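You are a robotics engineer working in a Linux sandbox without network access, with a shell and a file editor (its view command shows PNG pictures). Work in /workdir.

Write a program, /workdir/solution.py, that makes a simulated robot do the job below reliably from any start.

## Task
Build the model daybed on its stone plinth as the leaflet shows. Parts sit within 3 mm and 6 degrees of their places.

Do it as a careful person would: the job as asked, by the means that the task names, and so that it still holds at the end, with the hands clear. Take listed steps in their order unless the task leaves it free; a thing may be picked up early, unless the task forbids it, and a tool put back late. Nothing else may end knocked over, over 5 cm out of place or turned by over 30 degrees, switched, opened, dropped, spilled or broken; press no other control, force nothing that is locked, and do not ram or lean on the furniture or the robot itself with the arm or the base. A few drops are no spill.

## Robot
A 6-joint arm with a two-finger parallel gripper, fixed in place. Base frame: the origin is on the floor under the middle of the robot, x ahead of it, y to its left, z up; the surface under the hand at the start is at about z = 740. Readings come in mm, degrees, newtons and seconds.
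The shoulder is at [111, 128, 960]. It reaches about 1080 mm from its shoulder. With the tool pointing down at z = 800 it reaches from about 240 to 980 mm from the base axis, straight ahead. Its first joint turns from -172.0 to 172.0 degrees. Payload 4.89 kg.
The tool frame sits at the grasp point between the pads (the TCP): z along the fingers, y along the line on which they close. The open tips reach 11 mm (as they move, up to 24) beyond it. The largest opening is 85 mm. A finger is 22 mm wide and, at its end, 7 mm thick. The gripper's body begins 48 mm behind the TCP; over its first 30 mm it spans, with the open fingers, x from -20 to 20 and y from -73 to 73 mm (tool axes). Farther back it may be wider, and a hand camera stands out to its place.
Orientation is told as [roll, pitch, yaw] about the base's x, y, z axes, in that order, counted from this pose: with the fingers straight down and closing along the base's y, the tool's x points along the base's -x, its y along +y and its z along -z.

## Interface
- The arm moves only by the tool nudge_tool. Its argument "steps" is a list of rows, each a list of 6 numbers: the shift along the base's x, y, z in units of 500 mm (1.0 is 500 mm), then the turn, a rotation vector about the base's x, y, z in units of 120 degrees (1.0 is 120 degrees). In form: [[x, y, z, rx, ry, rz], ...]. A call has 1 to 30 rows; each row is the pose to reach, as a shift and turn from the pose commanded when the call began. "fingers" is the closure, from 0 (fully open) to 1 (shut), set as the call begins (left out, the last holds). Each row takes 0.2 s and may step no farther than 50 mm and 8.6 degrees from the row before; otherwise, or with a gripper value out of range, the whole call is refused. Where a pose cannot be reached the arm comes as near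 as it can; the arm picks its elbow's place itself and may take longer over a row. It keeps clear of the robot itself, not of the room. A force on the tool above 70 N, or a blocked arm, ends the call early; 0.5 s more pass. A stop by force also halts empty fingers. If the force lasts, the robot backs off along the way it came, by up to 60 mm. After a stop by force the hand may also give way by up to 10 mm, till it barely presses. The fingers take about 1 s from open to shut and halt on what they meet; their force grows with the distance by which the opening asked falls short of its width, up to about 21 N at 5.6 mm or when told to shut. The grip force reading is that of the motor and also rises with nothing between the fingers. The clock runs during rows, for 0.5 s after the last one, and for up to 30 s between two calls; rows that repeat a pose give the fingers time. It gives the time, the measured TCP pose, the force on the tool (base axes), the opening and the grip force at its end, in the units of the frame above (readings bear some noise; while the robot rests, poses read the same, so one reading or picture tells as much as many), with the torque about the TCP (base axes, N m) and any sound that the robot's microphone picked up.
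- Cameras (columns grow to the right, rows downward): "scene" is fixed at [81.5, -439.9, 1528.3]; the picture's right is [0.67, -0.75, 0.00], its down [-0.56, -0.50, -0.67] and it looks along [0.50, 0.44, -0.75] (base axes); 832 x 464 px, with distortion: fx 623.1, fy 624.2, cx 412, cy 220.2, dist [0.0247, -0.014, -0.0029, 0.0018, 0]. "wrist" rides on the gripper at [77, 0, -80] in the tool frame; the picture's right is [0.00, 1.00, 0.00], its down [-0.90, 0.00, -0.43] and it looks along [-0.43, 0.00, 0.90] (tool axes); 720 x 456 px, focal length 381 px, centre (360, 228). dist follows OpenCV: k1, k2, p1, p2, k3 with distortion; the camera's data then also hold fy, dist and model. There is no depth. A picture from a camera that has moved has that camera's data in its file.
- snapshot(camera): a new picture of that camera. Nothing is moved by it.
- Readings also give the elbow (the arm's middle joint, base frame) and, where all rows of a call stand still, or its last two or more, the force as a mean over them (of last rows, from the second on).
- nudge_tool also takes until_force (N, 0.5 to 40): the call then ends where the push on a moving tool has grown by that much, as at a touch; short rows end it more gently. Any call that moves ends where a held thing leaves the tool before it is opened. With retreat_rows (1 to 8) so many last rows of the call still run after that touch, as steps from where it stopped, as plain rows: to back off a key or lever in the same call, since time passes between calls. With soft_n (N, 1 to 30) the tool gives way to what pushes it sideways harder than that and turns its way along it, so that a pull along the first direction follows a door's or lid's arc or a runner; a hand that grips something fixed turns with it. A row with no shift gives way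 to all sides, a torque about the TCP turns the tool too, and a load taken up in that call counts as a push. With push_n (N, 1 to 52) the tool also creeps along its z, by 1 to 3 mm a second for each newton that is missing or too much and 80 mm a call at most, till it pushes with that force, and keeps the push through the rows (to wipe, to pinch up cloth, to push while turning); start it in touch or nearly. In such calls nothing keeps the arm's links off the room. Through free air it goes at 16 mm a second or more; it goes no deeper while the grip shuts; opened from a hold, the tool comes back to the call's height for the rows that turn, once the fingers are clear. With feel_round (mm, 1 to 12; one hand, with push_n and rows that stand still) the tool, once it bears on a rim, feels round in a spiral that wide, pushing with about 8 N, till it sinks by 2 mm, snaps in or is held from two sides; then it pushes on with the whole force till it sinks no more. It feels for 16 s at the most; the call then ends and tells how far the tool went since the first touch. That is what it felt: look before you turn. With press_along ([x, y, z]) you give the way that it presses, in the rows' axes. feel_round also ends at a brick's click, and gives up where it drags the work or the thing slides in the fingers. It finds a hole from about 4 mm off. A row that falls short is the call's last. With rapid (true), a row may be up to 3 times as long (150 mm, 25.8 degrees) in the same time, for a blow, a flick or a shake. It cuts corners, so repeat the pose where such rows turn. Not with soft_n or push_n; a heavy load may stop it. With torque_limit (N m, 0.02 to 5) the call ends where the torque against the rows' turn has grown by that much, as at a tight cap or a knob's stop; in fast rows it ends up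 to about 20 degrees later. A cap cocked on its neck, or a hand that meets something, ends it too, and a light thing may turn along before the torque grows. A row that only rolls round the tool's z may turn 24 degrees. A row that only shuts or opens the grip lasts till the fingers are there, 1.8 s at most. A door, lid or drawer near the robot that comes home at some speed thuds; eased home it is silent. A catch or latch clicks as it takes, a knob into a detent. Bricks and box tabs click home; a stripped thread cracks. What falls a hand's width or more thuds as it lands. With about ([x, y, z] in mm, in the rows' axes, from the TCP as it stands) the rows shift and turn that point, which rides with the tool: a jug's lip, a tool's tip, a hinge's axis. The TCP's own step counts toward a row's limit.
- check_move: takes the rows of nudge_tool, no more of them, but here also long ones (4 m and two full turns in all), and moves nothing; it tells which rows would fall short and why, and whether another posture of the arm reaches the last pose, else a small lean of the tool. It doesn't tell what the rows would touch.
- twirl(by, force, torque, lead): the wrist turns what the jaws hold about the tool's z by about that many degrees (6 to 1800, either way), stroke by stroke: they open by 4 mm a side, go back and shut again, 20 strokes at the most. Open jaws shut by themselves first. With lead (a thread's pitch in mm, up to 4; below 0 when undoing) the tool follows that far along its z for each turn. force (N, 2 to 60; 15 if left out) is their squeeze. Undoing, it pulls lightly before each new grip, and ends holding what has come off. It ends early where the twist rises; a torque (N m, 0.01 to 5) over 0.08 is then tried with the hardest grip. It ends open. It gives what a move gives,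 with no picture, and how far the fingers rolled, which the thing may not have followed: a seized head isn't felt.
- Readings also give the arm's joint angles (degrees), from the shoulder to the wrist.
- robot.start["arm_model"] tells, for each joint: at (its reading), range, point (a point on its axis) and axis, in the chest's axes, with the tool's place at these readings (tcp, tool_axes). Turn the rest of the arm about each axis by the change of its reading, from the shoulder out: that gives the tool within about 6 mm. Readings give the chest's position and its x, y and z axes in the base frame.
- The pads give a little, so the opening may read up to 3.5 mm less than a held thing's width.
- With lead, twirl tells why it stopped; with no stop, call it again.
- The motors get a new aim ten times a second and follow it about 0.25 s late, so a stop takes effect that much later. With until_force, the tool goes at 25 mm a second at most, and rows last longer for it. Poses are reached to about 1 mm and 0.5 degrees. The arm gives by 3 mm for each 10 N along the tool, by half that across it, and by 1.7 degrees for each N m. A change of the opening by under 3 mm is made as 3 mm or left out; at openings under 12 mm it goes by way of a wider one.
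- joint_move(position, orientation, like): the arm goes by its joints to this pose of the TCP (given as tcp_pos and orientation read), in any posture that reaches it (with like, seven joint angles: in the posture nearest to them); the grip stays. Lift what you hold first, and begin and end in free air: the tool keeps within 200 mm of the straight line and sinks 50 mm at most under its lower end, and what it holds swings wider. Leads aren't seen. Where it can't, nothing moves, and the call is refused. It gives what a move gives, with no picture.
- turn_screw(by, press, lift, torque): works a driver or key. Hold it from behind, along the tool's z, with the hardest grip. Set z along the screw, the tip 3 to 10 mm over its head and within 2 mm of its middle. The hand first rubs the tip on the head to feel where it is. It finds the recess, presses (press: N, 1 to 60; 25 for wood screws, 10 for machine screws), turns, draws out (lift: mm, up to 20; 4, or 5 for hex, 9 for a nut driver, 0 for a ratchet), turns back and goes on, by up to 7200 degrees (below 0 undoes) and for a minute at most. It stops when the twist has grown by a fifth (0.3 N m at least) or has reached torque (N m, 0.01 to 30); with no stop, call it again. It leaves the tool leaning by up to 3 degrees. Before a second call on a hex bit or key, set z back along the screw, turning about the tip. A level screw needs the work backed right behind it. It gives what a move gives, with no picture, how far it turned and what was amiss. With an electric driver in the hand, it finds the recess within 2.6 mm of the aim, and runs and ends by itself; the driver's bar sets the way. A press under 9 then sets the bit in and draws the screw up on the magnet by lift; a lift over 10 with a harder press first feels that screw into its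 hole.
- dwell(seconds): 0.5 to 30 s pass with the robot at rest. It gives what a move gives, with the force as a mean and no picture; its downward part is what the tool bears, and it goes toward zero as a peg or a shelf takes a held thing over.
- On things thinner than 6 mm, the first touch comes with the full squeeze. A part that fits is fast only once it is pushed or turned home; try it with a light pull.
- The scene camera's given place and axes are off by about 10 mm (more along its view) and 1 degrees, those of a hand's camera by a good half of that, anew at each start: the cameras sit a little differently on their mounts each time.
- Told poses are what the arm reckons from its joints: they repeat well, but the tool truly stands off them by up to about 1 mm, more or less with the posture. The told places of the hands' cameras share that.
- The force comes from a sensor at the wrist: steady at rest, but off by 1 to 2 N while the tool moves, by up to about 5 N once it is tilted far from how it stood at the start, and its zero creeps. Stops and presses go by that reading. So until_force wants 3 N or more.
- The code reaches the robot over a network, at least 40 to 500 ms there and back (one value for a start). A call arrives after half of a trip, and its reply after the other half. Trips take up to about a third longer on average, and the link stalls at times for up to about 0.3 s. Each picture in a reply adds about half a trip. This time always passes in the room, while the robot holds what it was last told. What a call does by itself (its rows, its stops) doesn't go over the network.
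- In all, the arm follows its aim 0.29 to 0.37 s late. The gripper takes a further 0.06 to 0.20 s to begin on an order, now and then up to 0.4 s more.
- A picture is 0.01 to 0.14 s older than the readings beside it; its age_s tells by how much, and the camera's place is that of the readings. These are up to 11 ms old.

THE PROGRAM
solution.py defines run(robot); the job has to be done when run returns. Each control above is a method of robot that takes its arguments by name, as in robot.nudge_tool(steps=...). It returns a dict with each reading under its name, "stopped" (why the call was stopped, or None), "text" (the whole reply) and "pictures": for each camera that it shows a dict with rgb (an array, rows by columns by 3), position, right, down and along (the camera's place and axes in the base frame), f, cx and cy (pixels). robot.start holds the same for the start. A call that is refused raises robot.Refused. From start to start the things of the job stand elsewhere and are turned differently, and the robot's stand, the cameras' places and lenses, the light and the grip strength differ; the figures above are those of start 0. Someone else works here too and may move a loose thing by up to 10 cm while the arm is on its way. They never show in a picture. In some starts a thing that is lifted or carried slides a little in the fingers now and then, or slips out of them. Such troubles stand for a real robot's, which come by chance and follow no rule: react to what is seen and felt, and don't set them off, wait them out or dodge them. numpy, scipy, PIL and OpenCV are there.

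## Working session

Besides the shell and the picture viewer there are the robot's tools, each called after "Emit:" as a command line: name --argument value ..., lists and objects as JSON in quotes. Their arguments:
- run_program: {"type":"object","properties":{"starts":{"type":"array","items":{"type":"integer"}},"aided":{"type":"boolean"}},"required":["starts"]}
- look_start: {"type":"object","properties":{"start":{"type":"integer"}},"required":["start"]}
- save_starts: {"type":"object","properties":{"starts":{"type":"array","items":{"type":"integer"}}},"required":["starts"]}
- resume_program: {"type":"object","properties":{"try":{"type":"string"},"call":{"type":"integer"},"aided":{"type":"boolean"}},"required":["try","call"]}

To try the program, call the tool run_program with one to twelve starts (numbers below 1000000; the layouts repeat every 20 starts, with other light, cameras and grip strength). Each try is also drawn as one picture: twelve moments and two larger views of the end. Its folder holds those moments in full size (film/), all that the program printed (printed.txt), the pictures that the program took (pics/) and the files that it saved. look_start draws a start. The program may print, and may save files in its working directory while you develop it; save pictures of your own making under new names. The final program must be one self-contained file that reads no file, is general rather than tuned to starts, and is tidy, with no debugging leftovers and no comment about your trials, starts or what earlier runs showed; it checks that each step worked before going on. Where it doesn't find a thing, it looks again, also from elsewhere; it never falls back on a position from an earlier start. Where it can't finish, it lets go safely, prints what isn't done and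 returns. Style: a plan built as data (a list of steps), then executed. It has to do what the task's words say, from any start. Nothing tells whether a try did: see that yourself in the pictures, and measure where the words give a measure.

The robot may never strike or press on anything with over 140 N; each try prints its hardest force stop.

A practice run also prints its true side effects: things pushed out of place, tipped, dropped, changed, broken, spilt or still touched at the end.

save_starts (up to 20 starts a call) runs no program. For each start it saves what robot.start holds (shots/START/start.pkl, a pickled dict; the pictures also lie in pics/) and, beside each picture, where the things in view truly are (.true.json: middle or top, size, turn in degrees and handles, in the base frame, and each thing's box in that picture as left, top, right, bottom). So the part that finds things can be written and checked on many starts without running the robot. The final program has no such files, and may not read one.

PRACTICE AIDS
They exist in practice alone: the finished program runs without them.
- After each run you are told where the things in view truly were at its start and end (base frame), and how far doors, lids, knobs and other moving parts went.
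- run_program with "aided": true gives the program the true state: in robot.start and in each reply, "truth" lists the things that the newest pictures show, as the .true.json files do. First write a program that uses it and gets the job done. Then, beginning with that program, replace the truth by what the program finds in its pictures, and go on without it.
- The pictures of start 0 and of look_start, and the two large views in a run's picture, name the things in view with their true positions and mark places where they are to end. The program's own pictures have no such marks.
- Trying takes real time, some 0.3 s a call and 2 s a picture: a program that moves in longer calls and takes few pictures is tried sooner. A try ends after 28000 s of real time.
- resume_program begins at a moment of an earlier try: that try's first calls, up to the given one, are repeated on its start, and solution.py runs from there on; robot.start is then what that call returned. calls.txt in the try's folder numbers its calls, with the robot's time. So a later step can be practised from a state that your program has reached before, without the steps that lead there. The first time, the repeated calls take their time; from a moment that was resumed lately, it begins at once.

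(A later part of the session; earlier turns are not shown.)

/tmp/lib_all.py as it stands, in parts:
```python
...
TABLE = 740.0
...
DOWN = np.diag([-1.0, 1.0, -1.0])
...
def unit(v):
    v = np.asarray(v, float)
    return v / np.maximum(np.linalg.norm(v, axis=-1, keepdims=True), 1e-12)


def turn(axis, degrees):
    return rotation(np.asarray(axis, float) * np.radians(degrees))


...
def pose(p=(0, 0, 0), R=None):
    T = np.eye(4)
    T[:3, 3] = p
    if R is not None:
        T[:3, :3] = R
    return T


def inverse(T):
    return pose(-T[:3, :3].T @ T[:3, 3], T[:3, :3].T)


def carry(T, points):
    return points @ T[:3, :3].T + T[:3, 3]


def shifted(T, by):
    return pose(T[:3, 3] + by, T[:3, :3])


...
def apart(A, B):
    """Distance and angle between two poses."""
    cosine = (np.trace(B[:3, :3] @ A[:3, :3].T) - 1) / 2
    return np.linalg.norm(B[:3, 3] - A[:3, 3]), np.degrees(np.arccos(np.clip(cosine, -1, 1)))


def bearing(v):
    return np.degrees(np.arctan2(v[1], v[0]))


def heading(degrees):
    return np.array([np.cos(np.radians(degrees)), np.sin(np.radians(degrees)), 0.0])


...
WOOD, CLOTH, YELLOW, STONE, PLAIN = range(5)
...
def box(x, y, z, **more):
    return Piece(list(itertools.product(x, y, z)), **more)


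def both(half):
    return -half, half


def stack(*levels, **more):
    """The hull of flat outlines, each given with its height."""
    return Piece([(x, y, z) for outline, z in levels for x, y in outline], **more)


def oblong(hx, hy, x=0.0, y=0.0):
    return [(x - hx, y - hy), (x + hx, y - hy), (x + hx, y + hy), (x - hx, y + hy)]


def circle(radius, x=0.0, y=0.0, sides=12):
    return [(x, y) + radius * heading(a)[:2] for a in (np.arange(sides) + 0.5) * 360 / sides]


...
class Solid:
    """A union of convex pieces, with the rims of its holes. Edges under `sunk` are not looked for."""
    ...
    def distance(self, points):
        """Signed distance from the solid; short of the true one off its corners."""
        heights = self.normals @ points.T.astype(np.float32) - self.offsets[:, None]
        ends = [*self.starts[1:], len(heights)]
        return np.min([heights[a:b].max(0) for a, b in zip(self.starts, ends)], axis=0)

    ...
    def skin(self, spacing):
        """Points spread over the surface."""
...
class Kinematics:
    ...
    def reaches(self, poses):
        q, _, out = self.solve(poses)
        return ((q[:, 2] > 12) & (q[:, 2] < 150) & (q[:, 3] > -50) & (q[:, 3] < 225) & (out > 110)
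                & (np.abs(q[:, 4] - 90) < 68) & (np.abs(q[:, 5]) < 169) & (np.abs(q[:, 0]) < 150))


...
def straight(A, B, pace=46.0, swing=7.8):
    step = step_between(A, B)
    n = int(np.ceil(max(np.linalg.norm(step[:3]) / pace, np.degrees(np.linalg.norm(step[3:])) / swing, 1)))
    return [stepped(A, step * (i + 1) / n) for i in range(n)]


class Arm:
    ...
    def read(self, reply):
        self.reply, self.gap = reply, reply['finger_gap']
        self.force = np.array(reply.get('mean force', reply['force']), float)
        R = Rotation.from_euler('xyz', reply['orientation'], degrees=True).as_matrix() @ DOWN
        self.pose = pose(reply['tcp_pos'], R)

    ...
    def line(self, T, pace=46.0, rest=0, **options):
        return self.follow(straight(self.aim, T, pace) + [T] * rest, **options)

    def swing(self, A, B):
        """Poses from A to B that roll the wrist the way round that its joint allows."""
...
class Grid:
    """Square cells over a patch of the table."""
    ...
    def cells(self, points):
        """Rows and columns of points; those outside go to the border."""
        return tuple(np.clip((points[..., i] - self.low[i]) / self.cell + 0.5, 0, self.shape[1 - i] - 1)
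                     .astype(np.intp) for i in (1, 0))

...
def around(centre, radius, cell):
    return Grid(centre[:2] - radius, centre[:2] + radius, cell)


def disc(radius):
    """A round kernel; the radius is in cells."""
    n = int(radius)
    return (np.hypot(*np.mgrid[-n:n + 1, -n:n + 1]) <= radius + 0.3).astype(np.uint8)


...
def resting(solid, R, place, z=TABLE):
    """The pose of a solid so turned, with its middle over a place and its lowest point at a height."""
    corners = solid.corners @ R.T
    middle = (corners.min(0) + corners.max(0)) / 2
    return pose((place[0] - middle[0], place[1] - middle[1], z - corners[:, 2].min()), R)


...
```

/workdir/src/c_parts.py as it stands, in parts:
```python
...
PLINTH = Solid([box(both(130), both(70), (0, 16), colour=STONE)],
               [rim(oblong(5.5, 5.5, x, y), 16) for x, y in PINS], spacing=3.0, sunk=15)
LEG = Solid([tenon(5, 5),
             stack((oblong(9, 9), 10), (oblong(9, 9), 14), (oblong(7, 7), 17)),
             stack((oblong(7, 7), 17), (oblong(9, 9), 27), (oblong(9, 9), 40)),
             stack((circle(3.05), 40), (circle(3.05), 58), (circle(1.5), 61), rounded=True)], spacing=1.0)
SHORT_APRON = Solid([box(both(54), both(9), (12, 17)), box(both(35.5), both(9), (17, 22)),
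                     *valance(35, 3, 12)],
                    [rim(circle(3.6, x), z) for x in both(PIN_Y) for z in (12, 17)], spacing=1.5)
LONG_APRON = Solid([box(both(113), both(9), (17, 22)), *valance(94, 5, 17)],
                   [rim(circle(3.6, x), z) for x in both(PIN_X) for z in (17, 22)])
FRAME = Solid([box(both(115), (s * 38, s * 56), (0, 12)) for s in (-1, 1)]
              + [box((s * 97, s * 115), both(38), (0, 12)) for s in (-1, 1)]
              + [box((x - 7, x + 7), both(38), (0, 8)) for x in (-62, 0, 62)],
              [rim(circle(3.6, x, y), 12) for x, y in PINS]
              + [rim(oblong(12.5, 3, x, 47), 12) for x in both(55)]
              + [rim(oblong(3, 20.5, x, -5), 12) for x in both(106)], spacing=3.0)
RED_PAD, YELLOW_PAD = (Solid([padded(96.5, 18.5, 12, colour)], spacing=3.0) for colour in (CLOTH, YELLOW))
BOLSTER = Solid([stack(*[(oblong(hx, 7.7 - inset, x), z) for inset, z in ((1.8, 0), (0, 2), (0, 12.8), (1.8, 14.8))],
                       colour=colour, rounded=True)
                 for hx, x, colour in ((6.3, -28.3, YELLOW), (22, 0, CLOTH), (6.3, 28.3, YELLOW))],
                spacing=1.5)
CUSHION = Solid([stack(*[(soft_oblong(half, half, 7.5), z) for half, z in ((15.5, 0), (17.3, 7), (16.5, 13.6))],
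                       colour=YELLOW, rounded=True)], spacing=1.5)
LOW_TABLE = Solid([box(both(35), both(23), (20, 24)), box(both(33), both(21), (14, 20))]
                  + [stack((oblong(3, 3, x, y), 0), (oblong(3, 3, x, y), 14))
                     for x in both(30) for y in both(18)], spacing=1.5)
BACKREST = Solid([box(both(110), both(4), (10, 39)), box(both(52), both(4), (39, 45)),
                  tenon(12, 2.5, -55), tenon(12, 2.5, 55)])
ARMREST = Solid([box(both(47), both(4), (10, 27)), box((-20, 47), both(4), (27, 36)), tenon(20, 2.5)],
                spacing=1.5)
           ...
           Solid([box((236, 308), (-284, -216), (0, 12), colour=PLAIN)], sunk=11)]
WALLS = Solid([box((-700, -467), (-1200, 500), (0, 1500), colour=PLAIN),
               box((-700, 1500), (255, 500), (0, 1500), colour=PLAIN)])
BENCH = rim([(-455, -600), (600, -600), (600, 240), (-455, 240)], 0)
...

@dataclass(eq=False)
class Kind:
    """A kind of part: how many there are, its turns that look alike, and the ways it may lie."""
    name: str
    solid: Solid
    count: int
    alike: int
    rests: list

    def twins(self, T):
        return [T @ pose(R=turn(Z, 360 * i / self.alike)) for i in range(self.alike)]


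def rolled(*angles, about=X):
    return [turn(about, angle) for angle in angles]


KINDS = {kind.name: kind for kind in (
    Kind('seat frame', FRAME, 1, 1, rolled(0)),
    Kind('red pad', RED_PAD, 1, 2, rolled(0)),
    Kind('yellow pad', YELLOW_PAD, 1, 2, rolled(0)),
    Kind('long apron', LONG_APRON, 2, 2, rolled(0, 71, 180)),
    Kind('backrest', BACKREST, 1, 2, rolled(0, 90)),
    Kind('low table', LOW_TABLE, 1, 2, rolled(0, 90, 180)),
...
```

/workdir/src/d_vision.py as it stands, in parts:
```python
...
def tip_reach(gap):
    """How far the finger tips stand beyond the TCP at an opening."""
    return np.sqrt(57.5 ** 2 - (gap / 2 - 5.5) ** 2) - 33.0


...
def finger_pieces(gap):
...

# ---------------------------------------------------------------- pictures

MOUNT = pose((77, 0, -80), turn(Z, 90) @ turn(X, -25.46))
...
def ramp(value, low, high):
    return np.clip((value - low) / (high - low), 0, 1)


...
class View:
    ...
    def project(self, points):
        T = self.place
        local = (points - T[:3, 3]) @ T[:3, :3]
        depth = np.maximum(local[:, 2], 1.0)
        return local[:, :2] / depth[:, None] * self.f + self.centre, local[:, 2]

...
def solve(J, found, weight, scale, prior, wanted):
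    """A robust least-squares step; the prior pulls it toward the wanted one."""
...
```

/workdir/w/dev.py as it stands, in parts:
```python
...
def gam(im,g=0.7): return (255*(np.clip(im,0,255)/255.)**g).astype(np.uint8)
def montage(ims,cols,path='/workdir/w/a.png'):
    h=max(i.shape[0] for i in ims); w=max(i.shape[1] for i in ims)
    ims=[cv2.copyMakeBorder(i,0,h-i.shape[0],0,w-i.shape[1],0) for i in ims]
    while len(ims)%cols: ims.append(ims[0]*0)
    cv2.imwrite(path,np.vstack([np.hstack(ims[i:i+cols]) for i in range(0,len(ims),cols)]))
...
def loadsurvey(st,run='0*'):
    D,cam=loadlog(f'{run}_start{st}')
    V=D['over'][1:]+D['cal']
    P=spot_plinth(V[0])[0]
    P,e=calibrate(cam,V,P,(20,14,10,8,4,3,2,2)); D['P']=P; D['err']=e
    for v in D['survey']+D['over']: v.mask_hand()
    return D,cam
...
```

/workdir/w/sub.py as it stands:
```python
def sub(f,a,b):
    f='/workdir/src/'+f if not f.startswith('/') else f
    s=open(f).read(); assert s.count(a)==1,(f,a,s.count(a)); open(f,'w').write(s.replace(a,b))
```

View /workdir/start0/pics/000_scene.png

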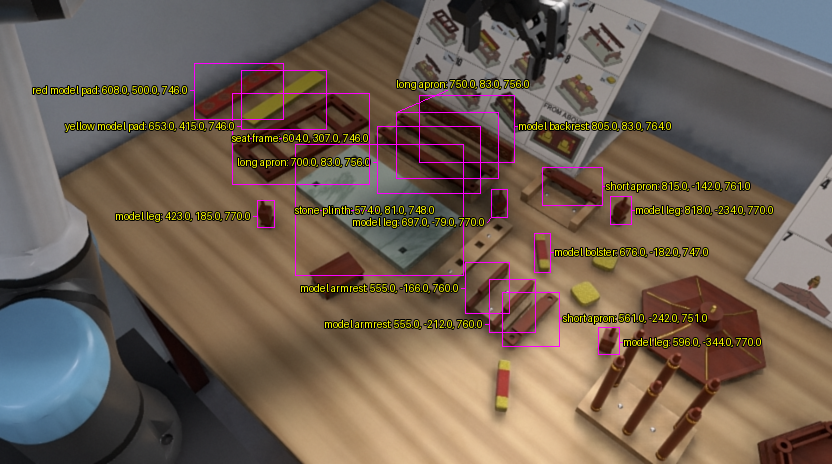

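View /workdir/runs/005_start0/pics/005_wrist.png

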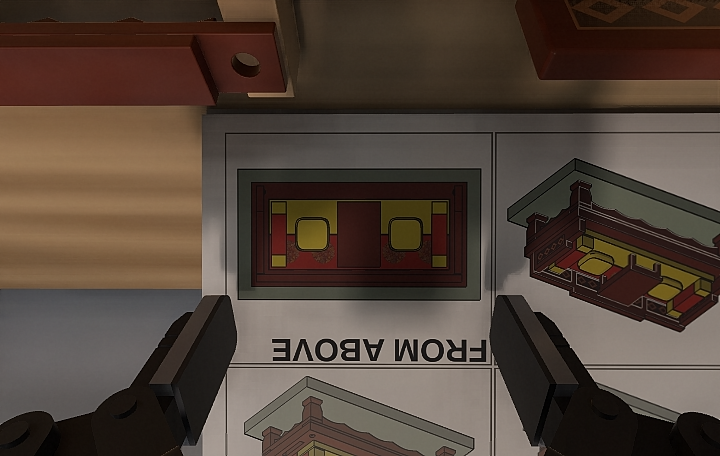

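```bash
cd /workdir && python3 - <<'E'
import re
L=open('w/all.txt').read().split('== ')[1:]
for b in L[8:]:
    ls=b.split('\n')
    print('==',ls[0][:30])
    print('; '.join(re.sub(r'model |stone |\.0|\[[^\]]*\] (?=-?\d+\.0 \d+ \[)','',l.strip()) for l in ls[1:] if l.strip()).replace(', ',','))
E
```

```text
== 8 [534.2, -312.1, 1064.3] [0.0
plinth [525,137,748] 130 0 [740,756]; leg [543,-120,770] 119 0 [740,801]; leg [583,-208,770] 55 0 [740,801]; leg [703,-90,770] -96 0 [740,801]; short apron [758,10,751] -7 180 [740,762]; long apron [800,133,756] -90 0 [745,767]; short apron [878,-81,757] 129 7 [741,774]; long apron [850,133,756] -90 0 [745,767]; seat frame [767,368,746] 1 0 [740,752]; yellow pad [697,475,746] -2 0 [740,752]; red pad [697,538,746] -4 0 [740,752]; backrest [905,133,764] -90 0 [742,787]; armrest [655,-116,760] 0 0 [742,778]; armrest [655,-162,760] 0 0 [742,778]; bolster [783,-121,747] -63 0 [740,755]; cushion [927,-241,747] -136 0 [740,754]
== 9 [576.5, 92.7, 1010.9] [0.0, 
plinth [685,33,748] -90 0 [740,756]; leg [504,50,770] -152 0 [740,801]; leg [843,177,770] 180 0 [740,801]; leg [548,-35,770] 44 0 [740,801]; leg [845,-107,770] -86 0 [740,801]; short apron [865,-192,761] -90 0 [750,772]; long apron [800,33,756] -90 0 [745,767]; short apron [952,-249,748] -85 63 [735,761]; long apron [850,33,756] -90 0 [745,767]; seat frame [701,262,746] -2 0 [740,752]; yellow pad [729,368,746] 2 0 [740,752]; red pad [723,444,746] 0 0 [740,752]; backrest [905,33,764] -90 0 [742,787]; armrest [655,-216,760] 0 0 [742,778]; armrest [655,-262,760] 0 0 [742,778]; bolster [791,-227,747] -118 0 [740,755]
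== 10 [502.5, 248.2, 991.5] [0.0,
plinth [518,143,748] 178 0 [740,756]; leg [569,-282,770] 113 0 [740,801]; leg [718,-76,770] -57 0 [740,801]; leg [536,22,770] 143 0 [740,801]; leg [795,-138,773] 68 0 [743,804]; short apron [764,-269,751] -13 0 [740,762]; long apron [700,83,756] -90 0 [745,767]; short apron [732,-177,751] -80 0 [740,762]; long apron [750,83,756] -90 0 [745,767]; seat frame [659,289,746] 1 0 [740,752]; yellow pad [715,412,746] -5 0 [740,752]; red pad [464,374,746] 82 0 [740,752]; backrest [805,83,764] -90 0 [742,787]; armrest [555,-166,760] 0 0 [742,778]; armrest [555,-212,760] 0 0 [742,778]; bolster [390,-2,747] -103 0 [740,755]
== 11 [558.7, 47.6, 1043.0] [0.0,
plinth [663,35,748] 17 0 [740,756]; leg [864,-127,770] -71 0 [740,801]; leg [812,-228,770] -146 0 [740,801]; leg [994,-231,770] -110 0 [740,801]; leg [541,-136,770] -103 0 [740,801]; short apron [872,-299,751] -149 0 [740,762]; long apron [850,33,756] -90 0 [745,767]; short apron [1069,-281,751] 7 0 [740,762]; long apron [900,33,756] -90 0 [745,767]; seat frame [751,256,746] -6 0 [740,752]; yellow pad [721,366,746] 0 0 [740,752]; red pad [668,427,746] -1 0 [740,752]; backrest [955,33,764] -90 0 [742,787]; armrest [705,-216,760] 0 0 [742,778]; armrest [705,-262,760] 0 0 [742,778]; bolster [597,-193,747] 3 0 [740,755]
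== 12 [534.4, 264.2, 1070.5] [0.0
plinth [646,180,748] -91 0 [740,756]; leg [771,-88,770] 142 0 [740,801]; leg [518,201,770] 101 0 [740,801]; leg [857,40,770] -105 0 [740,801]; leg [801,-208,770] 168 0 [740,801]; short apron [958,-109,751] 95 0 [740,762]; long apron [750,183,756] -90 0 [745,767]; short apron [865,-42,761] -90 0 [750,772]; long apron [800,183,756] -90 0 [745,767]; seat frame [661,404,746] -1 0 [740,752]; yellow pad [741,526,746] 176 0 [740,752]; red pad [437,469,746] -40 0 [740,752]; backrest [855,183,764] -90 0 [742,787]; armrest [605,-66,760] 0 0 [742,778]; armrest [605,-112,760] 0 0 [742,778]; bolster [440,-128,747] 176 0 [740,755]
== 13 [23.6, -632.1, 1030.6] [0.0
plinth [440,-386,748] -2 0 [740,756]; leg [373,-818,770] 132 0 [740,801]; leg [466,-715,749] -146 90 [740,758]; leg [175,-543,770] 13 0 [740,801]; leg [253,-450,770] -70 0 [740,801]; short apron [347,-735,751] -141 0 [740,762]; long apron [589,-542,756] -135 0 [745,767]; short apron [511,-783,761] -135 0 [750,772]; long apron [624,-578,756] -135 0 [745,767]; seat frame [690,-324,746] -41 0 [740,752]; yellow pad [737,-218,746] -47 0 [740,752]; red pad [855,-249,746] -48 0 [740,752]; backrest [663,-617,764] -135 0 [742,787]; armrest [310,-616,760] -45 0 [742,778]; armrest [278,-648,760] -45 0 [742,778]; bolster [537,-887,747] -162 0 [740,755]
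== 14 [521.3, 205.9, 1050.0] [0.0
plinth [633,52,748] -90 0 [740,756]; leg [926,-234,770] 118 0 [740,801]; leg [650,-109,770] 4 0 [740,801]; leg [417,-38,770] 29 0 [740,801]; leg [694,-333,770] 172 0 [740,801]; short apron [815,-192,761] -90 0 [750,772]; long apron [836,273,751] -106 0 [740,762]; short apron [912,-284,751] -165 0 [740,762]; long apron [800,33,756] -90 0 [745,767]; seat frame [644,258,746] 0 0 [740,752]; yellow pad [662,373,746] -1 0 [740,752]; red pad [612,438,746] 3 0 [740,752]; backrest [855,33,764] -90 0 [742,787]; armrest [605,-216,760] 0 0 [742,778]; armrest [605,-262,760] 0 0 [742,778]; bolster [702,-233,747] -131 0 [740,755]
== 15 [559.2, -142.1, 1049.6] [0.
plinth [612,182,748] -175 0 [740,756]; leg [708,51,770] -180 0 [740,801]; leg [799,-116,770] 47 0 [740,801]; leg [827,-76,770] 110 0 [740,801]; short apron [865,-42,761] -90 0 [750,772]; long apron [800,183,756] -90 0 [745,767]; short apron [915,-42,761] -90 0 [750,772]; long apron [850,183,756] -90 0 [745,767]; seat frame [722,378,746] 5 0 [740,752]; yellow pad [681,525,746] 2 0 [740,752]; red pad [663,595,746] -4 0 [740,752]; backrest [905,183,764] -90 0 [742,787]; armrest [655,-66,760] 0 0 [742,778]; armrest [655,-112,760] 0 0 [742,778]; bolster [514,39,747] 7 0 [740,755]; cushion [581,-184,747] 71 0 [740,754]
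== 16 [504.3, -154.4, 1060.9] [0.
plinth [572,163,748] -92 0 [740,756]; leg [412,-49,770] 130 0 [740,801]; leg [419,-181,770] 111 0 [740,801]; leg [721,-65,770] -44 0 [740,801]; leg [441,221,770] 39 0 [740,801]; short apron [939,-97,751] 3 0 [740,762]; long apron [700,183,756] -90 0 [745,767]; short apron [815,-183,751] 18 0 [740,762]; long apron [750,183,756] -90 0 [745,767]; seat frame [509,454,746] 170 0 [740,752]; yellow pad [796,492,746] 177 0 [740,752]; red pad [631,583,746] -1 0 [740,752]; backrest [805,183,764] -90 0 [742,787]; armrest [555,-66,760] 0 0 [742,778]; armrest [555,-112,760] 0 0 [742,778]; bolster [664,-115,747] 85 0 [740,755]
== 17 [391.8, -454.0, 1020.9] [0.
plinth [733,28,748] -88 0 [740,756]; leg [868,-151,770] 19 0 [740,801]; leg [599,65,770] 21 0 [740,801]; leg [819,-256,770] -97 0 [740,801]; leg [801,-208,770] 77 0 [740,801]; short apron [807,-323,751] -38 0 [740,762]; long apron [850,33,756] -90 0 [745,767]; short apron [930,-319,751] 127 0 [740,762]; long apron [900,33,756] -90 0 [745,767]; seat frame [715,249,746] -7 0 [740,752]; yellow pad [742,367,746] -179 0 [740,752]; red pad [694,439,746] 7 0 [740,752]; backrest [955,33,764] -90 0 [742,787]; armrest [705,-216,760] 0 0 [742,778]; armrest [705,-262,760] 0 0 [742,778]; bolster [614,-48,747] -177 0 [740,755]
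== 18 [208.5, -546.2, 1049.6] [0.
plinth [467,-364,748] -64 0 [740,756]; leg [312,-587,764] -35 45 [736,792]; leg [494,-801,773] -30 0 [743,804]; leg [297,-733,770] 55 0 [740,801]; leg [249,-503,770] 32 0 [740,801]; short apron [476,-747,761] -135 0 [750,772]; long apron [589,-542,756] -135 0 [745,767]; short apron [183,-736,751] -33 0 [740,762]; long apron [624,-578,756] -135 0 [745,767]; seat frame [684,-320,746] -43 0 [740,752]; yellow pad [738,-217,746] -46 0 [740,752]; red pad [801,-178,746] -43 0 [740,752]; backrest [663,-617,764] -135 0 [742,787]; armrest [310,-616,760] -45 0 [742,778]; armrest [278,-648,760] -45 0 [742,778]; bolster [353,-803,747] 72 0 [740,755]
== 19 [465.1, -239.9, 1052.1] [0.
plinth [628,35,748] -90 0 [740,756]; leg [524,99,770] 155 0 [740,801]; leg [684,-232,770] -123 0 [740,801]; leg [508,-297,770] 20 0 [740,801]; leg [512,-83,770] -43 0 [740,801]; short apron [682,-345,751] -6 0 [740,762]; long apron [750,33,756] -90 0 [745,767]; short apron [865,-192,761] -90 0 [750,772]; long apron [800,33,756] -90 0 [745,767]; seat frame [555,302,746] 176 0 [740,752]; yellow pad [797,284,746] 116 0 [740,752]; red pad [610,428,746] 11 0 [740,752]; backrest [855,33,764] -90 0 [742,787]; armrest [605,-216,760] 0 0 [742,778]; armrest [605,-262,760] 0 0 [742,778]; bolster [881,-324,747] -112 0 [740,755]
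```

```bash
cd /workdir && cat > w/t1.py <<'E'
exec(open('/workdir/w/dev.py').read())
ims=[]
POST=[stack((circle(6,x,y,8),0),(circle(6,x,y,8),H),rounded=True) for x in (465,520,570) for y in (-252,-296) for H in (150,)]
for st in (0,4):
    D,cam=loadsurvey(st); S=D['S']; print(st,D['P'][:3,3],D['err'],cam.seat[:3,3])
    V=D['survey']
    for i in (4,5):
        v=V[i]; im=gam(v.rgb[:,:,::-1]).copy()
        for x in (465,520,570):
            for y in (-252,-296):
                for z in (0,50,100,150,200):
                    uv,_=v.project(carry(S,np.array([[x,y,z]],float))); cv2.circle(im,tuple(int(a) for a in uv[0]),2,(0,255,0),-1)
        ims.append(im)
montage(ims,2)
E
python3 w/t1.py
```

```text
0 [573.41  80.76 739.72] 0.1905951521013517 [  0.02   0.02 -10.27]
4 [575.84  96.54 739.47] 0.2341590033850094 [-5.7   6.4  -1.57]
```

View /workdir/w/a.png

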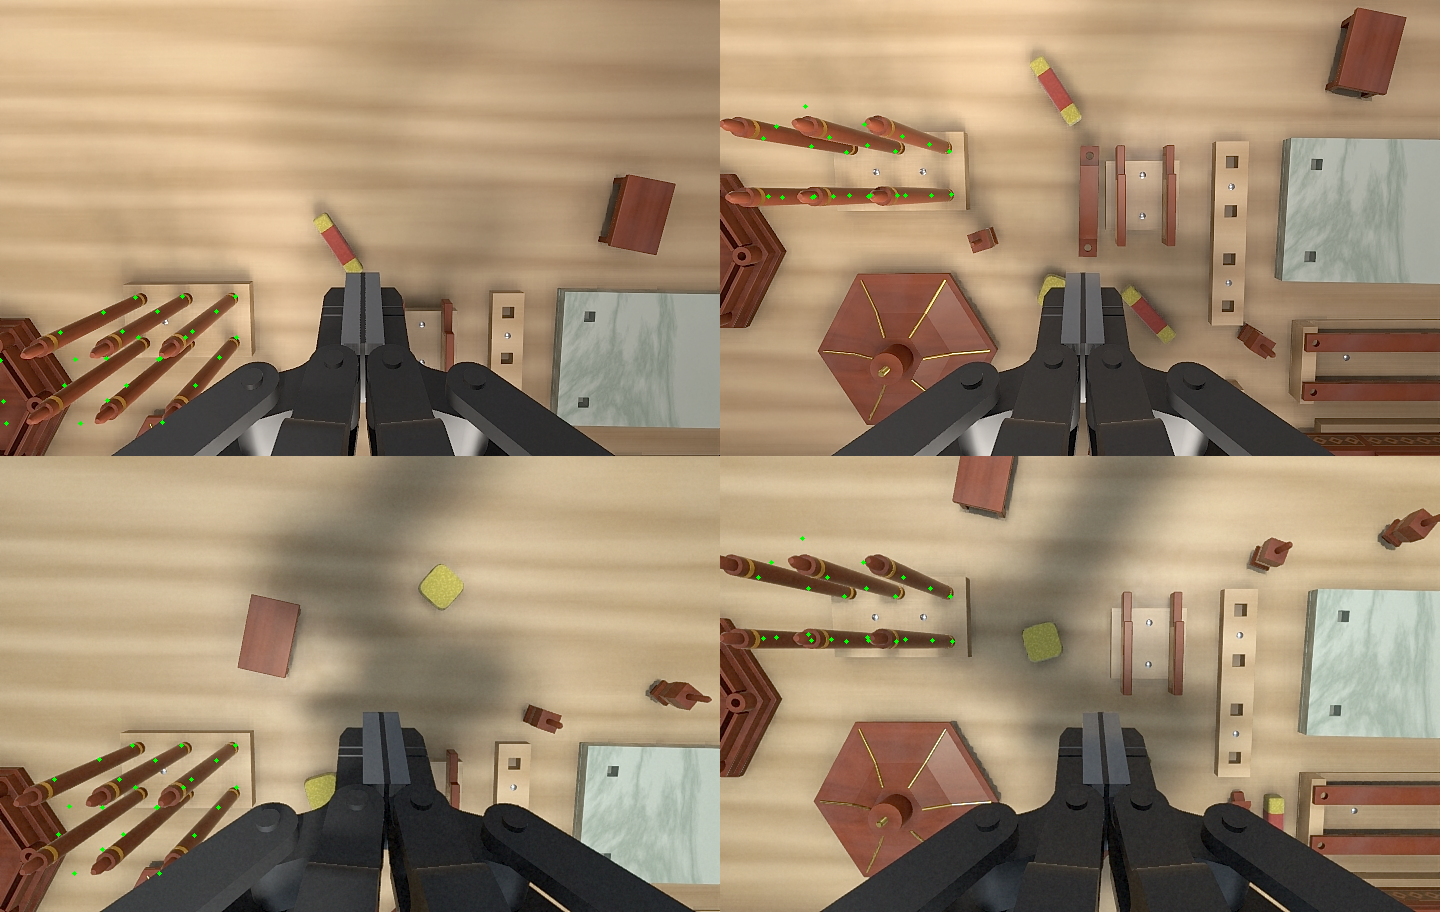

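```bash
cd /workdir && python3 - <<'E'
exec(open('w/sub.py').read())
sub('c_parts.py',"WALLS = Solid(","""# The parts of another kit stand to the right: a rack of posts, a roof and a base.
OTHER_KIT = Solid([box((450, 590), (-314, -234), (0, 12), colour=PLAIN),
                   box((461, 579), (-307, -241), (0, 160), colour=PLAIN),
                   stack((circle(96, 520, -92, 6), 0), (circle(96, 520, -92, 6), 14),
                         (circle(20, 520, -92, 6), 56), colour=PLAIN),
                   stack((circle(17, 520, -92), 0), (circle(17, 520, -92), 95), colour=PLAIN),
                   box((630, 860), (-340, -100), (0, 60), colour=PLAIN)])
WALLS = Solid(""")
E
cat > w/t1.py <<'E'
exec(open('/workdir/w/dev.py').read())
ims=[]
for st in (1,7):
    D,cam=loadsurvey(st); S=D['S']
    V=D['survey']
    for i in (5,-2):
        v=V[i]; im=gam(v.rgb[:,:,::-1]).copy()
        for p in OTHER_KIT.pieces:
            for a,b,_ in p.edges:
                uv,_=v.project(carry(S,np.array([a,b]))); cv2.line(im,*[tuple(int(a) for a in u) for u in uv],(0,255,0),1)
        ims.append(im[:,:420])
montage(ims,4)
E
python3 w/t1.py
```

```text
(no output)
```

View /workdir/w/a.png

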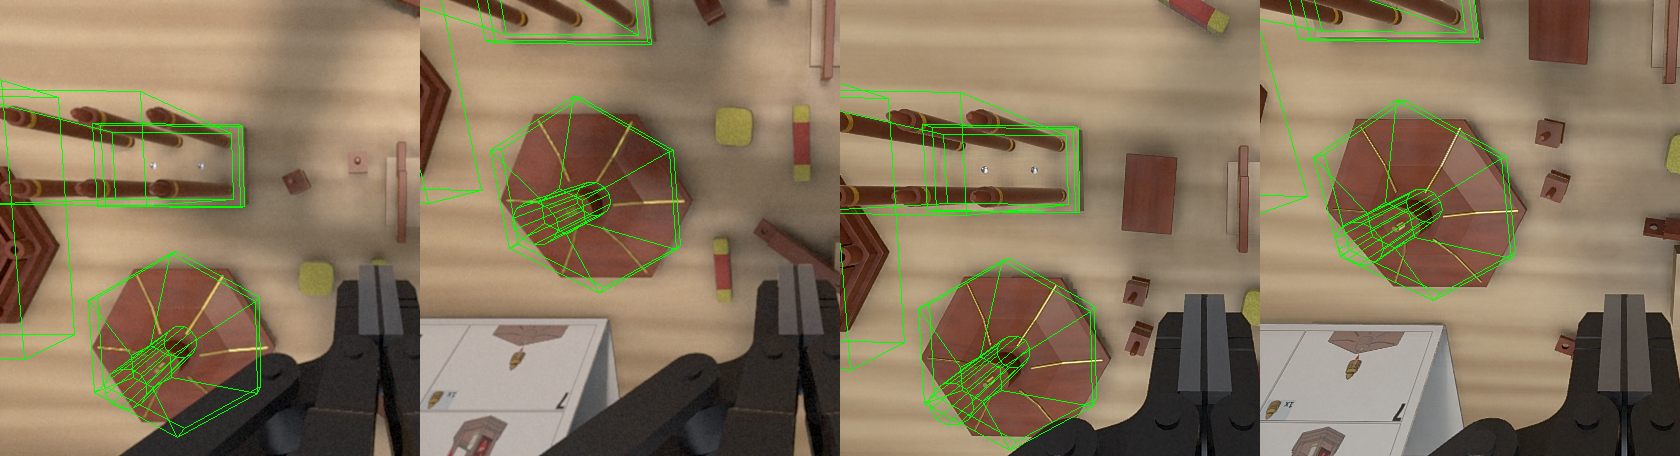

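```bash
cd /workdir && python3 - <<'E'
exec(open('w/sub.py').read())
sub('c_parts.py',"""                   stack((circle(96, 520, -92, 6), 0), (circle(96, 520, -92, 6), 14),
                         (circle(20, 520, -92, 6), 56), colour=PLAIN),
                   stack((circle(17, 520, -92), 0), (circle(17, 520, -92), 95), colour=PLAIN),
                   box((630, 860), (-340, -100), (0, 60), colour=PLAIN)])""",
"""                   stack(*[([(520, -92) + radius * heading(a)[:2] for a in range(0, 360, 60)], z)
                           for radius, z in ((98, 0), (98, 14), (12, 70))], colour=PLAIN),
                   box((615, 860), (-340, -100), (0, 60), colour=PLAIN)])""")
sub('c_parts.py','''@dataclass(eq=False)
class Kind:
    """A kind of part: how many there are, its turns that look alike, and the ways it may lie."""
    name: str
    solid: Solid
    count: int
    alike: int
    rests: list
''','''@dataclass(eq=False)
class Pinch:
    """A way to hold a part: the axis closed along, its width there, and where the tips may be.

    `spots` lie on the other level axis. A pinch with a `cost` is for awkward cases only.
    """
    axis: int
    width: float
    spots: tuple
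    heights: tuple
    cost: float = 0.0


@dataclass(eq=False)
class Kind:
    """A kind of part: how many there are, its turns that look alike, and how it may lie and be held."""
    name: str
    solid: Solid
    count: int
    alike: int
    rests: list
    pinches: list
''')
s=open('src/c_parts.py').read()
s=s[:s.index("KINDS = {")]+'''def mirrored(*values):
    return sorted({s * value for value in values for s in (-1, 1)})


PAD_PINCHES = [Pinch(1, 37, mirrored(18), (2, 5.5, 7.5)), Pinch(1, 37, mirrored(45, 70), (5.5, 7.5), 1)]
KINDS = {kind.name: kind for kind in (
    Kind('seat frame', FRAME, 1, 1, rolled(0),
         [Pinch(0, 14, mirrored(0), (1.8, 3.5)), Pinch(0, 14, mirrored(15), (1.8, 3.5), 1)]),
    Kind('red pad', RED_PAD, 1, 2, rolled(0), PAD_PINCHES),
    Kind('yellow pad', YELLOW_PAD, 1, 2, rolled(0), PAD_PINCHES),
    Kind('long apron', LONG_APRON, 2, 2, rolled(0, 71, 180),
         [Pinch(1, 18, mirrored(32), (12, 15)), Pinch(1, 18, mirrored(0, 55, 75), (12, 15), 1)]),
    Kind('backrest', BACKREST, 1, 2, rolled(0, 90),
         [Pinch(1, 8, mirrored(45), (24, 29)), Pinch(1, 8, mirrored(0, 60), (24, 29), 1)]),
    Kind('low table', LOW_TABLE, 1, 2, rolled(0, 90, 180),
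         [Pinch(1, 46, mirrored(0, 15), (12, 16)), Pinch(0, 70, mirrored(0, 10), (12, 16), 0.2)]),
    Kind('short apron', SHORT_APRON, 2, 2, rolled(0, 63, 90, 180),
         [Pinch(1, 18, mirrored(0, 10, 22), (9, 12, 15)),
          Pinch(0, 70.5, range(-14, 15, 2), range(-6, 34, 2), 1)]),
    Kind('armrest', ARMREST, 2, 1, rolled(0, 90, -90),
         [Pinch(1, 8, (0, 10, 20, 30), (16, 24, 28, 30)), Pinch(1, 8, (-35, -20), (16, 20), 0.5)]),
    Kind('bolster', BOLSTER, 2, 2, rolled(0),
         [Pinch(1, 15.4, mirrored(0, 12, 24), (3, 6)), Pinch(0, 69.2, mirrored(0), (3, 6), 0.5)]),
    Kind('cushion', CUSHION, 2, 4, rolled(0),
         [Pinch(axis, 34.5, mirrored(0, 5), (3, 5)) for axis in (0, 1)]),
    Kind('leg', LEG, 4, 4, rolled(0, 55, 90, about=Y),
         [Pinch(axis, 18, mirrored(0, 4, 8), (19, 24, 29, 33)) for axis in (0, 1)]))}


'''
open('src/c_parts.py','w').write(s)
sub('d_vision.py','''# ---------------------------------------------------------------- pictures
''','''BODY = Solid([stack((oblong(22, 24), -46), (oblong(22, 44), -83), (oblong(35, 44), -96)),
              stack((circle(51), -96), (circle(51), -290)),
              box((60, 106), both(21), (-116, -70)), box((-56, 70), both(18), (-122, -78))])


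@functools.cache
def hand_skin(gap, spacing=2.0):
    """Points on the hand in the tool frame, closest at the finger tips."""
    pieces = finger_pieces(gap)
    tips, links = pieces[:2] + pieces[5:7], pieces[2:5] + pieces[7:]
    return np.vstack([Solid(tips).skin(spacing), Solid(links).skin(spacing + 4),
                      BODY.skin(spacing + 8)]).astype(np.float32)


# ---------------------------------------------------------------- pictures
''')
E
cat > src/g_room.py <<'E'
# ---------------------------------------------------------------- the room

@dataclass(eq=False)
class Thing:
    """A part of the kit and where it is believed to be."""
    kind: Kind
    pose: np.ndarray
    built: bool = False

    @property
    def placed(self):
        return self.kind.solid, self.pose

    @property
    def middle(self):
        return carry(self.pose, self.kind.solid.middle)


class Relief:
    """The heights of what stands on a patch of the table."""

    def __init__(self, grid, solids):
        self.grid, self.layers = grid, {0: grid.relief(solids)}

    def layer(self, margin):
        if margin not in self.layers:
            self.layers[margin] = cv2.dilate(self.layers[0], disc(margin / self.grid.cell))
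        return self.layers[margin]

    def over(self, points, margin):
        """How high points are over all that stands within a margin of them."""
        return points[..., 2] - self.layer(margin)[self.grid.cells(points)]

    def headroom(self, poses, points, margin):
        """The least such height, for a body of points at each of some poses."""
        poses = np.asarray(poses, np.float32)
        return self.over(points @ poses[:, :3, :3].transpose(0, 2, 1) + poses[:, None, :3, 3], margin).min(1)

    def tightness(self, T, points):
        """The cost of bringing a body straight down to a pose; infinite if it would touch."""
        world = carry(T, points)
        return next((cost for margin, cost in ((6, 0), (3, 0.4), (1.2, 1.2))
                     if self.over(world, margin).min() > 1.0), np.inf)


class Room:
    """What is known of the bench and all that stands on it."""

    def __init__(self, plinth):
        self.plinth, self.bench = plinth, None
        self.holders, self.clutter, self.things = [], [], []

    def solids(self, *without):
        return ([(PLINTH, self.plinth)] + self.holders + self.clutter
                + [thing.placed for thing in self.things if thing not in without])

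    def loose(self, kind=None):
        return [thing for thing in self.things if not thing.built and kind in (None, thing.kind)]

    def missing(self, kind):
        return kind.count - sum(thing.kind is kind for thing in self.things)

    def chart(self, *without):
        return Relief(Grid((-300, -1200), (1300, 900), 4.0), self.solids(*without))

    def close_up(self, point, *without):
        return Relief(around(point, 270, 1.0), self.solids(*without))

    def on_bench(self, points):
        local = carry(inverse(self.bench), points)
        return ((local >= BENCH.min(0)) & (local <= BENCH.max(0)))[..., :2].all(-1)

    def free_spots(self, thing, count=4):
        """Roomy places on the table, well within reach, to set a thing down."""
        chart = self.chart(thing)
        points = chart.grid.points(*np.indices(chart.grid.shape))
        free = (chart.layer(0) < TABLE + 1) & self.on_bench(points)
        room = np.minimum(ndimage.distance_transform_edt(free) * chart.grid.cell, thing.kind.solid.radius + 70)
        reach = np.hypot(points[..., 0], points[..., 1])
        merit = room - np.abs(reach - 620) / 12 - np.linalg.norm(points - thing.middle, axis=2) / 60
        merit[(reach < 380) | (reach > 880) | (room < thing.kind.solid.radius + 8)] = -np.inf
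        spots = []
        while len(spots) < count and np.isfinite(merit.max()):
            spots.append(points.reshape(-1, 3)[merit.argmax()])
            merit[np.linalg.norm(points - spots[-1], axis=2) < 70] = -np.inf
        return spots


def route(arm, chart, goal, body, hub):
    """Poses that take a body up, across and down to the goal, as clear of everything as may be."""
    start, best = arm.aim, (np.inf, None)

    def raised(T, height, inward):
        return shifted(T, max(height - T[2, 3], 0) * Z + inward * unit((hub - T[:3, 3]) * (1, 1, 0)))

    def rise(T, via):
        """Straight up for the first bit, so that the hand is free before it moves aside."""
        return [T, shifted(T, min(via[2, 3] - T[2, 3], 30) * Z), via]

    low = min(start[2, 3], goal[2, 3])
    options = itertools.product(low + np.array([0, 40, 80, 130, 190, 260, 340]), *[(0, 70, 160)] * 2)
    for height, out, back in sorted(options, key=lambda o: o[0] + o[1] + o[2]):
        cost = (height - low + out + back) / 100
        if cost >= best[0]:
            break
        up, down = rise(start, raised(start, height, out)), rise(goal, raised(goal, height, back))[::-1]
        if not arm.kin.reaches(np.array(up[1:] + down)).all():
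            continue
        up, down = ([T for a, b in zip(leg, leg[1:]) if apart(a, b)[0] > 1 for T in straight(a, b)]
                    for leg in (up, down))
        first, last = raised(start, height, out), raised(goal, height, back)
        path = up + up[-1:] + arm.swing(first, last) + [last] * bool(down) + down
        poses = np.array(path)
        if arm.kin.reaches(poses).all() and chart.over(arm.kin.solve(poses)[1], 60).min() > 60:
            cost += 0.6 * (chart.headroom(poses, body, 16) < 16).sum()
            if cost < best[0] and chart.headroom(poses, body, 0).min() > 2:
                best = cost, path
    return best[1]


E
cat > src/h_grip.py <<'E'
# ---------------------------------------------------------------- choosing a grip

HOVER = 60.0
STEEPEST = 62.0


@dataclass(eq=False)
class Grip:
    """The tool's pose in the frame of the part that it holds."""
    tool: np.ndarray
    width: float
    cost: float


@dataclass
class Move:
    """A thing, the grip to take it by and the pose to leave it in; it is let go `drop` above that."""
    cost: float
    thing: Thing
    grip: Grip
    goal: np.ndarray
    take_gap: float
    leave_gap: float
    drop: float


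@functools.cache
def grips_of(kind):
    """All grips in which the pads get a fair hold of a part."""
    solid, grips = kind.solid, []
    centre = solid.skin(3.0).mean(0)
    for pinch in kind.pinches:
        closing, other = np.eye(3)[pinch.axis], np.eye(3)[1 - pinch.axis]
        reach = tip_reach(pinch.width)
        pad = np.array([(x, pinch.width / 2 - 1, reach - z) for x in np.arange(-10, 11, 2.0)
                        for z in np.arange(0.5, 30)])
        fingers = Solid(finger_pieces(round(pinch.width + 3))).skin(2.5)
        for lean, side in itertools.product(range(-180, 180, 10), (0, 180)):
            R = turn(closing, lean) @ turn(Z, side + 90 * (1 - pinch.axis)) @ DOWN
            for spot, height in itertools.product(pinch.spots, pinch.heights):
                tool = pose(spot * other + height * Z - reach * R[:, 2], R)
                touched = carry(tool, pad)
                touched = touched[solid.distance(touched) < 0]
                if len(touched) >= 7 and solid.distance(carry(tool, fingers)).min() > 0.8:
                    lever = np.linalg.norm(np.cross(touched.mean(0) - centre, closing))
                    facing = 0.004 * spot * (other @ R[:, 0])
                    grips.append(Grip(tool, pinch.width, pinch.cost + 12 / len(touched) + lever / 100 - facing))
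    return grips


def tilt_cost(tools):
    """Upright tools with level jaws cost least; those too steep to come down from above are ruled out."""
    tilt = np.degrees(np.arccos(np.clip(-tools[:, 2, 2], -1, 1)))
    return np.where((tilt < STEEPEST) & (np.abs(tools[:, 2, 1]) < 0.35), (tilt / 35) ** 2 + tilt / 50, np.inf)


def reach_cost(kin, chart, tools):
    """The cost of having the tool at these poses and over them; infinite where the arm can't."""
    cost = tilt_cost(tools)
    for rise in (0, HOVER + 15):
        lifted = tools + pose(rise * Z) - np.eye(4)
        q, links, _ = kin.solve(lifted)
        cost += np.where(kin.reaches(lifted) & (chart.over(links, 60).min(1) > 60), 0, np.inf)
    return cost + ramp(-q[:, 2], -35, -12) + 0.4 * ramp(np.abs(q[:, 5]), 120, 169)


def jaw_room(relief, solid, T, grip, spares):
    """The cheapest opening at which the hand can come down on a part or leave it: (cost, opening)."""
    tool, back = T @ grip.tool, T[2, :3]
    shut = relief.tightness(tool, hand_skin(round(grip.width)))
    best = np.inf, None
    for spare, cost in spares:
        gap = min(round(grip.width + spare), 85)
        if shut + cost < best[0]:
            cost += max(shut, relief.tightness(tool, hand_skin(gap)))
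            hand = carry(grip.tool, hand_skin(gap, 4.0))
            hand = hand[np.linalg.norm(hand - solid.middle, axis=1) < solid.radius + 45]
            if cost < best[0] and all(solid.distance(hand + rise * back).min() > 0.8 for rise in (0, 6, 14, 26, 40)):
                best = cost, gap
    return best


TAKING, LEAVING = ((18, 0), (12, 0.15), (7, 0.5)), ((12, 0), (6, 0.2))


def plan_move(kin, room, thing, goals, drops=(0,), without=(), limit=np.inf):
    """The best way to bring a thing to one of some poses, or None. Things in `without` count as gone."""
    solid, grips = thing.kind.solid, grips_of(thing.kind)
    tools, chart = np.array([grip.tool for grip in grips]), room.chart(thing, *without)
    costs = reach_cost(kin, chart, thing.pose @ tools) + [grip.cost for grip in grips]
    usable = np.flatnonzero(np.isfinite(costs))
    if not len(usable) or not len(goals):
        return None
    costs = costs[usable, None] + np.array([reach_cost(kin, chart, goal @ tools[usable]) for goal in goals]).T

    @functools.cache
    def relief(x, y):
        return room.close_up(np.array([x, y]), thing, *without)

    @functools.cache
    def taking(grip):
        return jaw_room(relief(*thing.middle[:2]), solid, thing.pose, grip, TAKING)

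    best = None
    for index in np.argsort(costs, axis=None):
        row, column = np.unravel_index(index, costs.shape)
        grip, goal = grips[usable[row]], goals[column]
        if costs[row, column] >= limit:
            break
        take_cost, take_gap = taking(grip)
        for drop in drops:
            cost = costs[row, column] + take_cost + 0.4 * drop
            if cost < limit:
                there = relief(*np.round(carry(goal, solid.middle)[:2], -1))
                leave_cost, leave_gap = jaw_room(there, solid, shifted(goal, drop * Z), grip, LEAVING)
                if cost + leave_cost < limit:
                    limit = cost + leave_cost
                    best = Move(limit, thing, grip, goal, take_gap, leave_gap, drop)
    return best


def plan_parking(kin, room, thing, rests):
    """A way to set a thing down on a free spot, lying in the first of these ways that can be managed."""
    spots = room.free_spots(thing)
    for R in rests:
        goals = [resting(thing.kind.solid, turn(Z, yaw) @ R, spot) for spot in spots for yaw in range(0, 360, 30)]
        move = plan_move(kin, room, thing, goals)
        if move:
            return move
    return None


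def plan_shove(kin, room, thing):
    """Tool poses between which the open finger tips push a flat thing sideways into the clear."""
    solid, relief, chart = thing.kind.solid, room.close_up(thing.middle, thing), room.chart(thing)
    hand, best = hand_skin(70), (np.inf, None)
    for side, lean, camera, length in itertools.product((-1, 1), (0, 15, 25, 35, 45), (0, 180), (20, 30, 45)):
        way = unit(side * thing.pose[:3, 1] * (1, 1, 0))
        R = turn(np.cross(Z, way), lean) @ turn(Z, bearing(way) + camera) @ DOWN
        points = hand @ R.T
        points[:, 2] += (height := 2.5 - points[:, 2].min())
        front = (points[points[:, 2] < solid.high[2]] @ way).max()
        start = pose(thing.middle * (1, 1, 0) + (TABLE + height) * Z - (solid.high[1] + front + 3) * way, R)
        swept = [shifted(start, way * (length + 3) * t) for t in (0, 0.5, 1)]
        there = shifted(thing.pose, length * way)
        cost = (reach_cost(kin, chart, np.array(swept)).max() + max(relief.tightness(T, hand) for T in swept)
                + relief.tightness(shifted(there, 2 * Z), solid.skin(4.0)))
        if cost < np.inf:
            cost += min(grip.cost + jaw_room(relief, solid, there, grip, TAKING)[0]
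                        for grip in grips_of(thing.kind) if grip.tool[2, 2] < -0.999)
            if cost - length / 200 < best[0]:
                best = cost - length / 200, (swept[0], swept[-1], there)
    return best[1]


E
cat > w/t2.py <<'E'
exec(open('/workdir/w/dev.py').read())
for k in KINDS.values():
    t=time.time(); g=grips_of(k); print(k.name,len(g),round(time.time()-t,1), sorted((round(x.cost,2),tuple((x.tool[:3,3]+tip_reach(x.width)*x.tool[:3,2]).round().tolist())) for x in g if x.tool[2,2]<-.999)[:6:2])
print(len(hand_skin(30)),len(hand_skin(30,4.)),len(hand_skin(30,8.)))
E
python3 w/t2.py
```

```text
seat frame 256 1.3 [(np.float64(0.19), (0.0, 0.0, 2.0)), (np.float64(0.28), (0.0, 0.0, 4.0)), (np.float64(1.27), (0.0, -15.0, 2.0))]
red pad 808 0.9 [(np.float64(0.21), (18.0, 0.0, 2.0)), (np.float64(0.29), (-18.0, 0.0, 6.0)), (np.float64(0.36), (-18.0, 0.0, 2.0))]
yellow pad 808 1.0 [(np.float64(0.21), (18.0, 0.0, 2.0)), (np.float64(0.29), (-18.0, 0.0, 6.0)), (np.float64(0.36), (-18.0, 0.0, 2.0))]
long apron 606 1.1 [(np.float64(0.41), (32.0, 0.0, 12.0)), (np.float64(0.42), (-32.0, 0.0, 12.0)), (np.float64(0.67), (-32.0, 0.0, 12.0))]
backrest 720 1.3 [(np.float64(0.33), (-45.0, 0.0, 24.0)), (np.float64(0.35), (-45.0, 0.0, 29.0)), (np.float64(0.69), (-45.0, 0.0, 24.0))]
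low table 564 1.1 [(np.float64(0.31), (0.0, 0.0, 12.0)), (np.float64(0.31), (0.0, 0.0, 16.0)), (np.float64(0.36), (15.0, 0.0, 12.0))]
short apron 2738 7.4 [(np.float64(0.14), (0.0, 0.0, 9.0)), (np.float64(0.14), (0.0, 0.0, 12.0)), (np.float64(0.17), (10.0, 0.0, 9.0))]
armrest 1440 0.8 [(np.float64(0.11), (10.0, 0.0, 16.0)), (np.float64(0.12), (0.0, 0.0, 16.0)), (np.float64(0.17), (10.0, 0.0, 24.0))]
bolster 864 0.6 [(np.float64(0.11), (0.0, 0.0, 3.0)), (np.float64(0.16), (-12.0, 0.0, 3.0)), (np.float64(0.16), (0.0, 0.0, 6.0))]
cushion 812 0.6 [(np.float64(0.12), (0.0, 0.0, 3.0)), (np.float64(0.12), (0.0, 0.0, 3.0)), (np.float64(0.13), (0.0, 5.0, 3.0))]
leg 2832 1.8 [(np.float64(0.13), (-4.0, 0.0, 19.0)), (np.float64(0.13), (0.0, 4.0, 19.0)), (np.float64(0.14), (0.0, 0.0, 19.0))]
3874 1789 748
```

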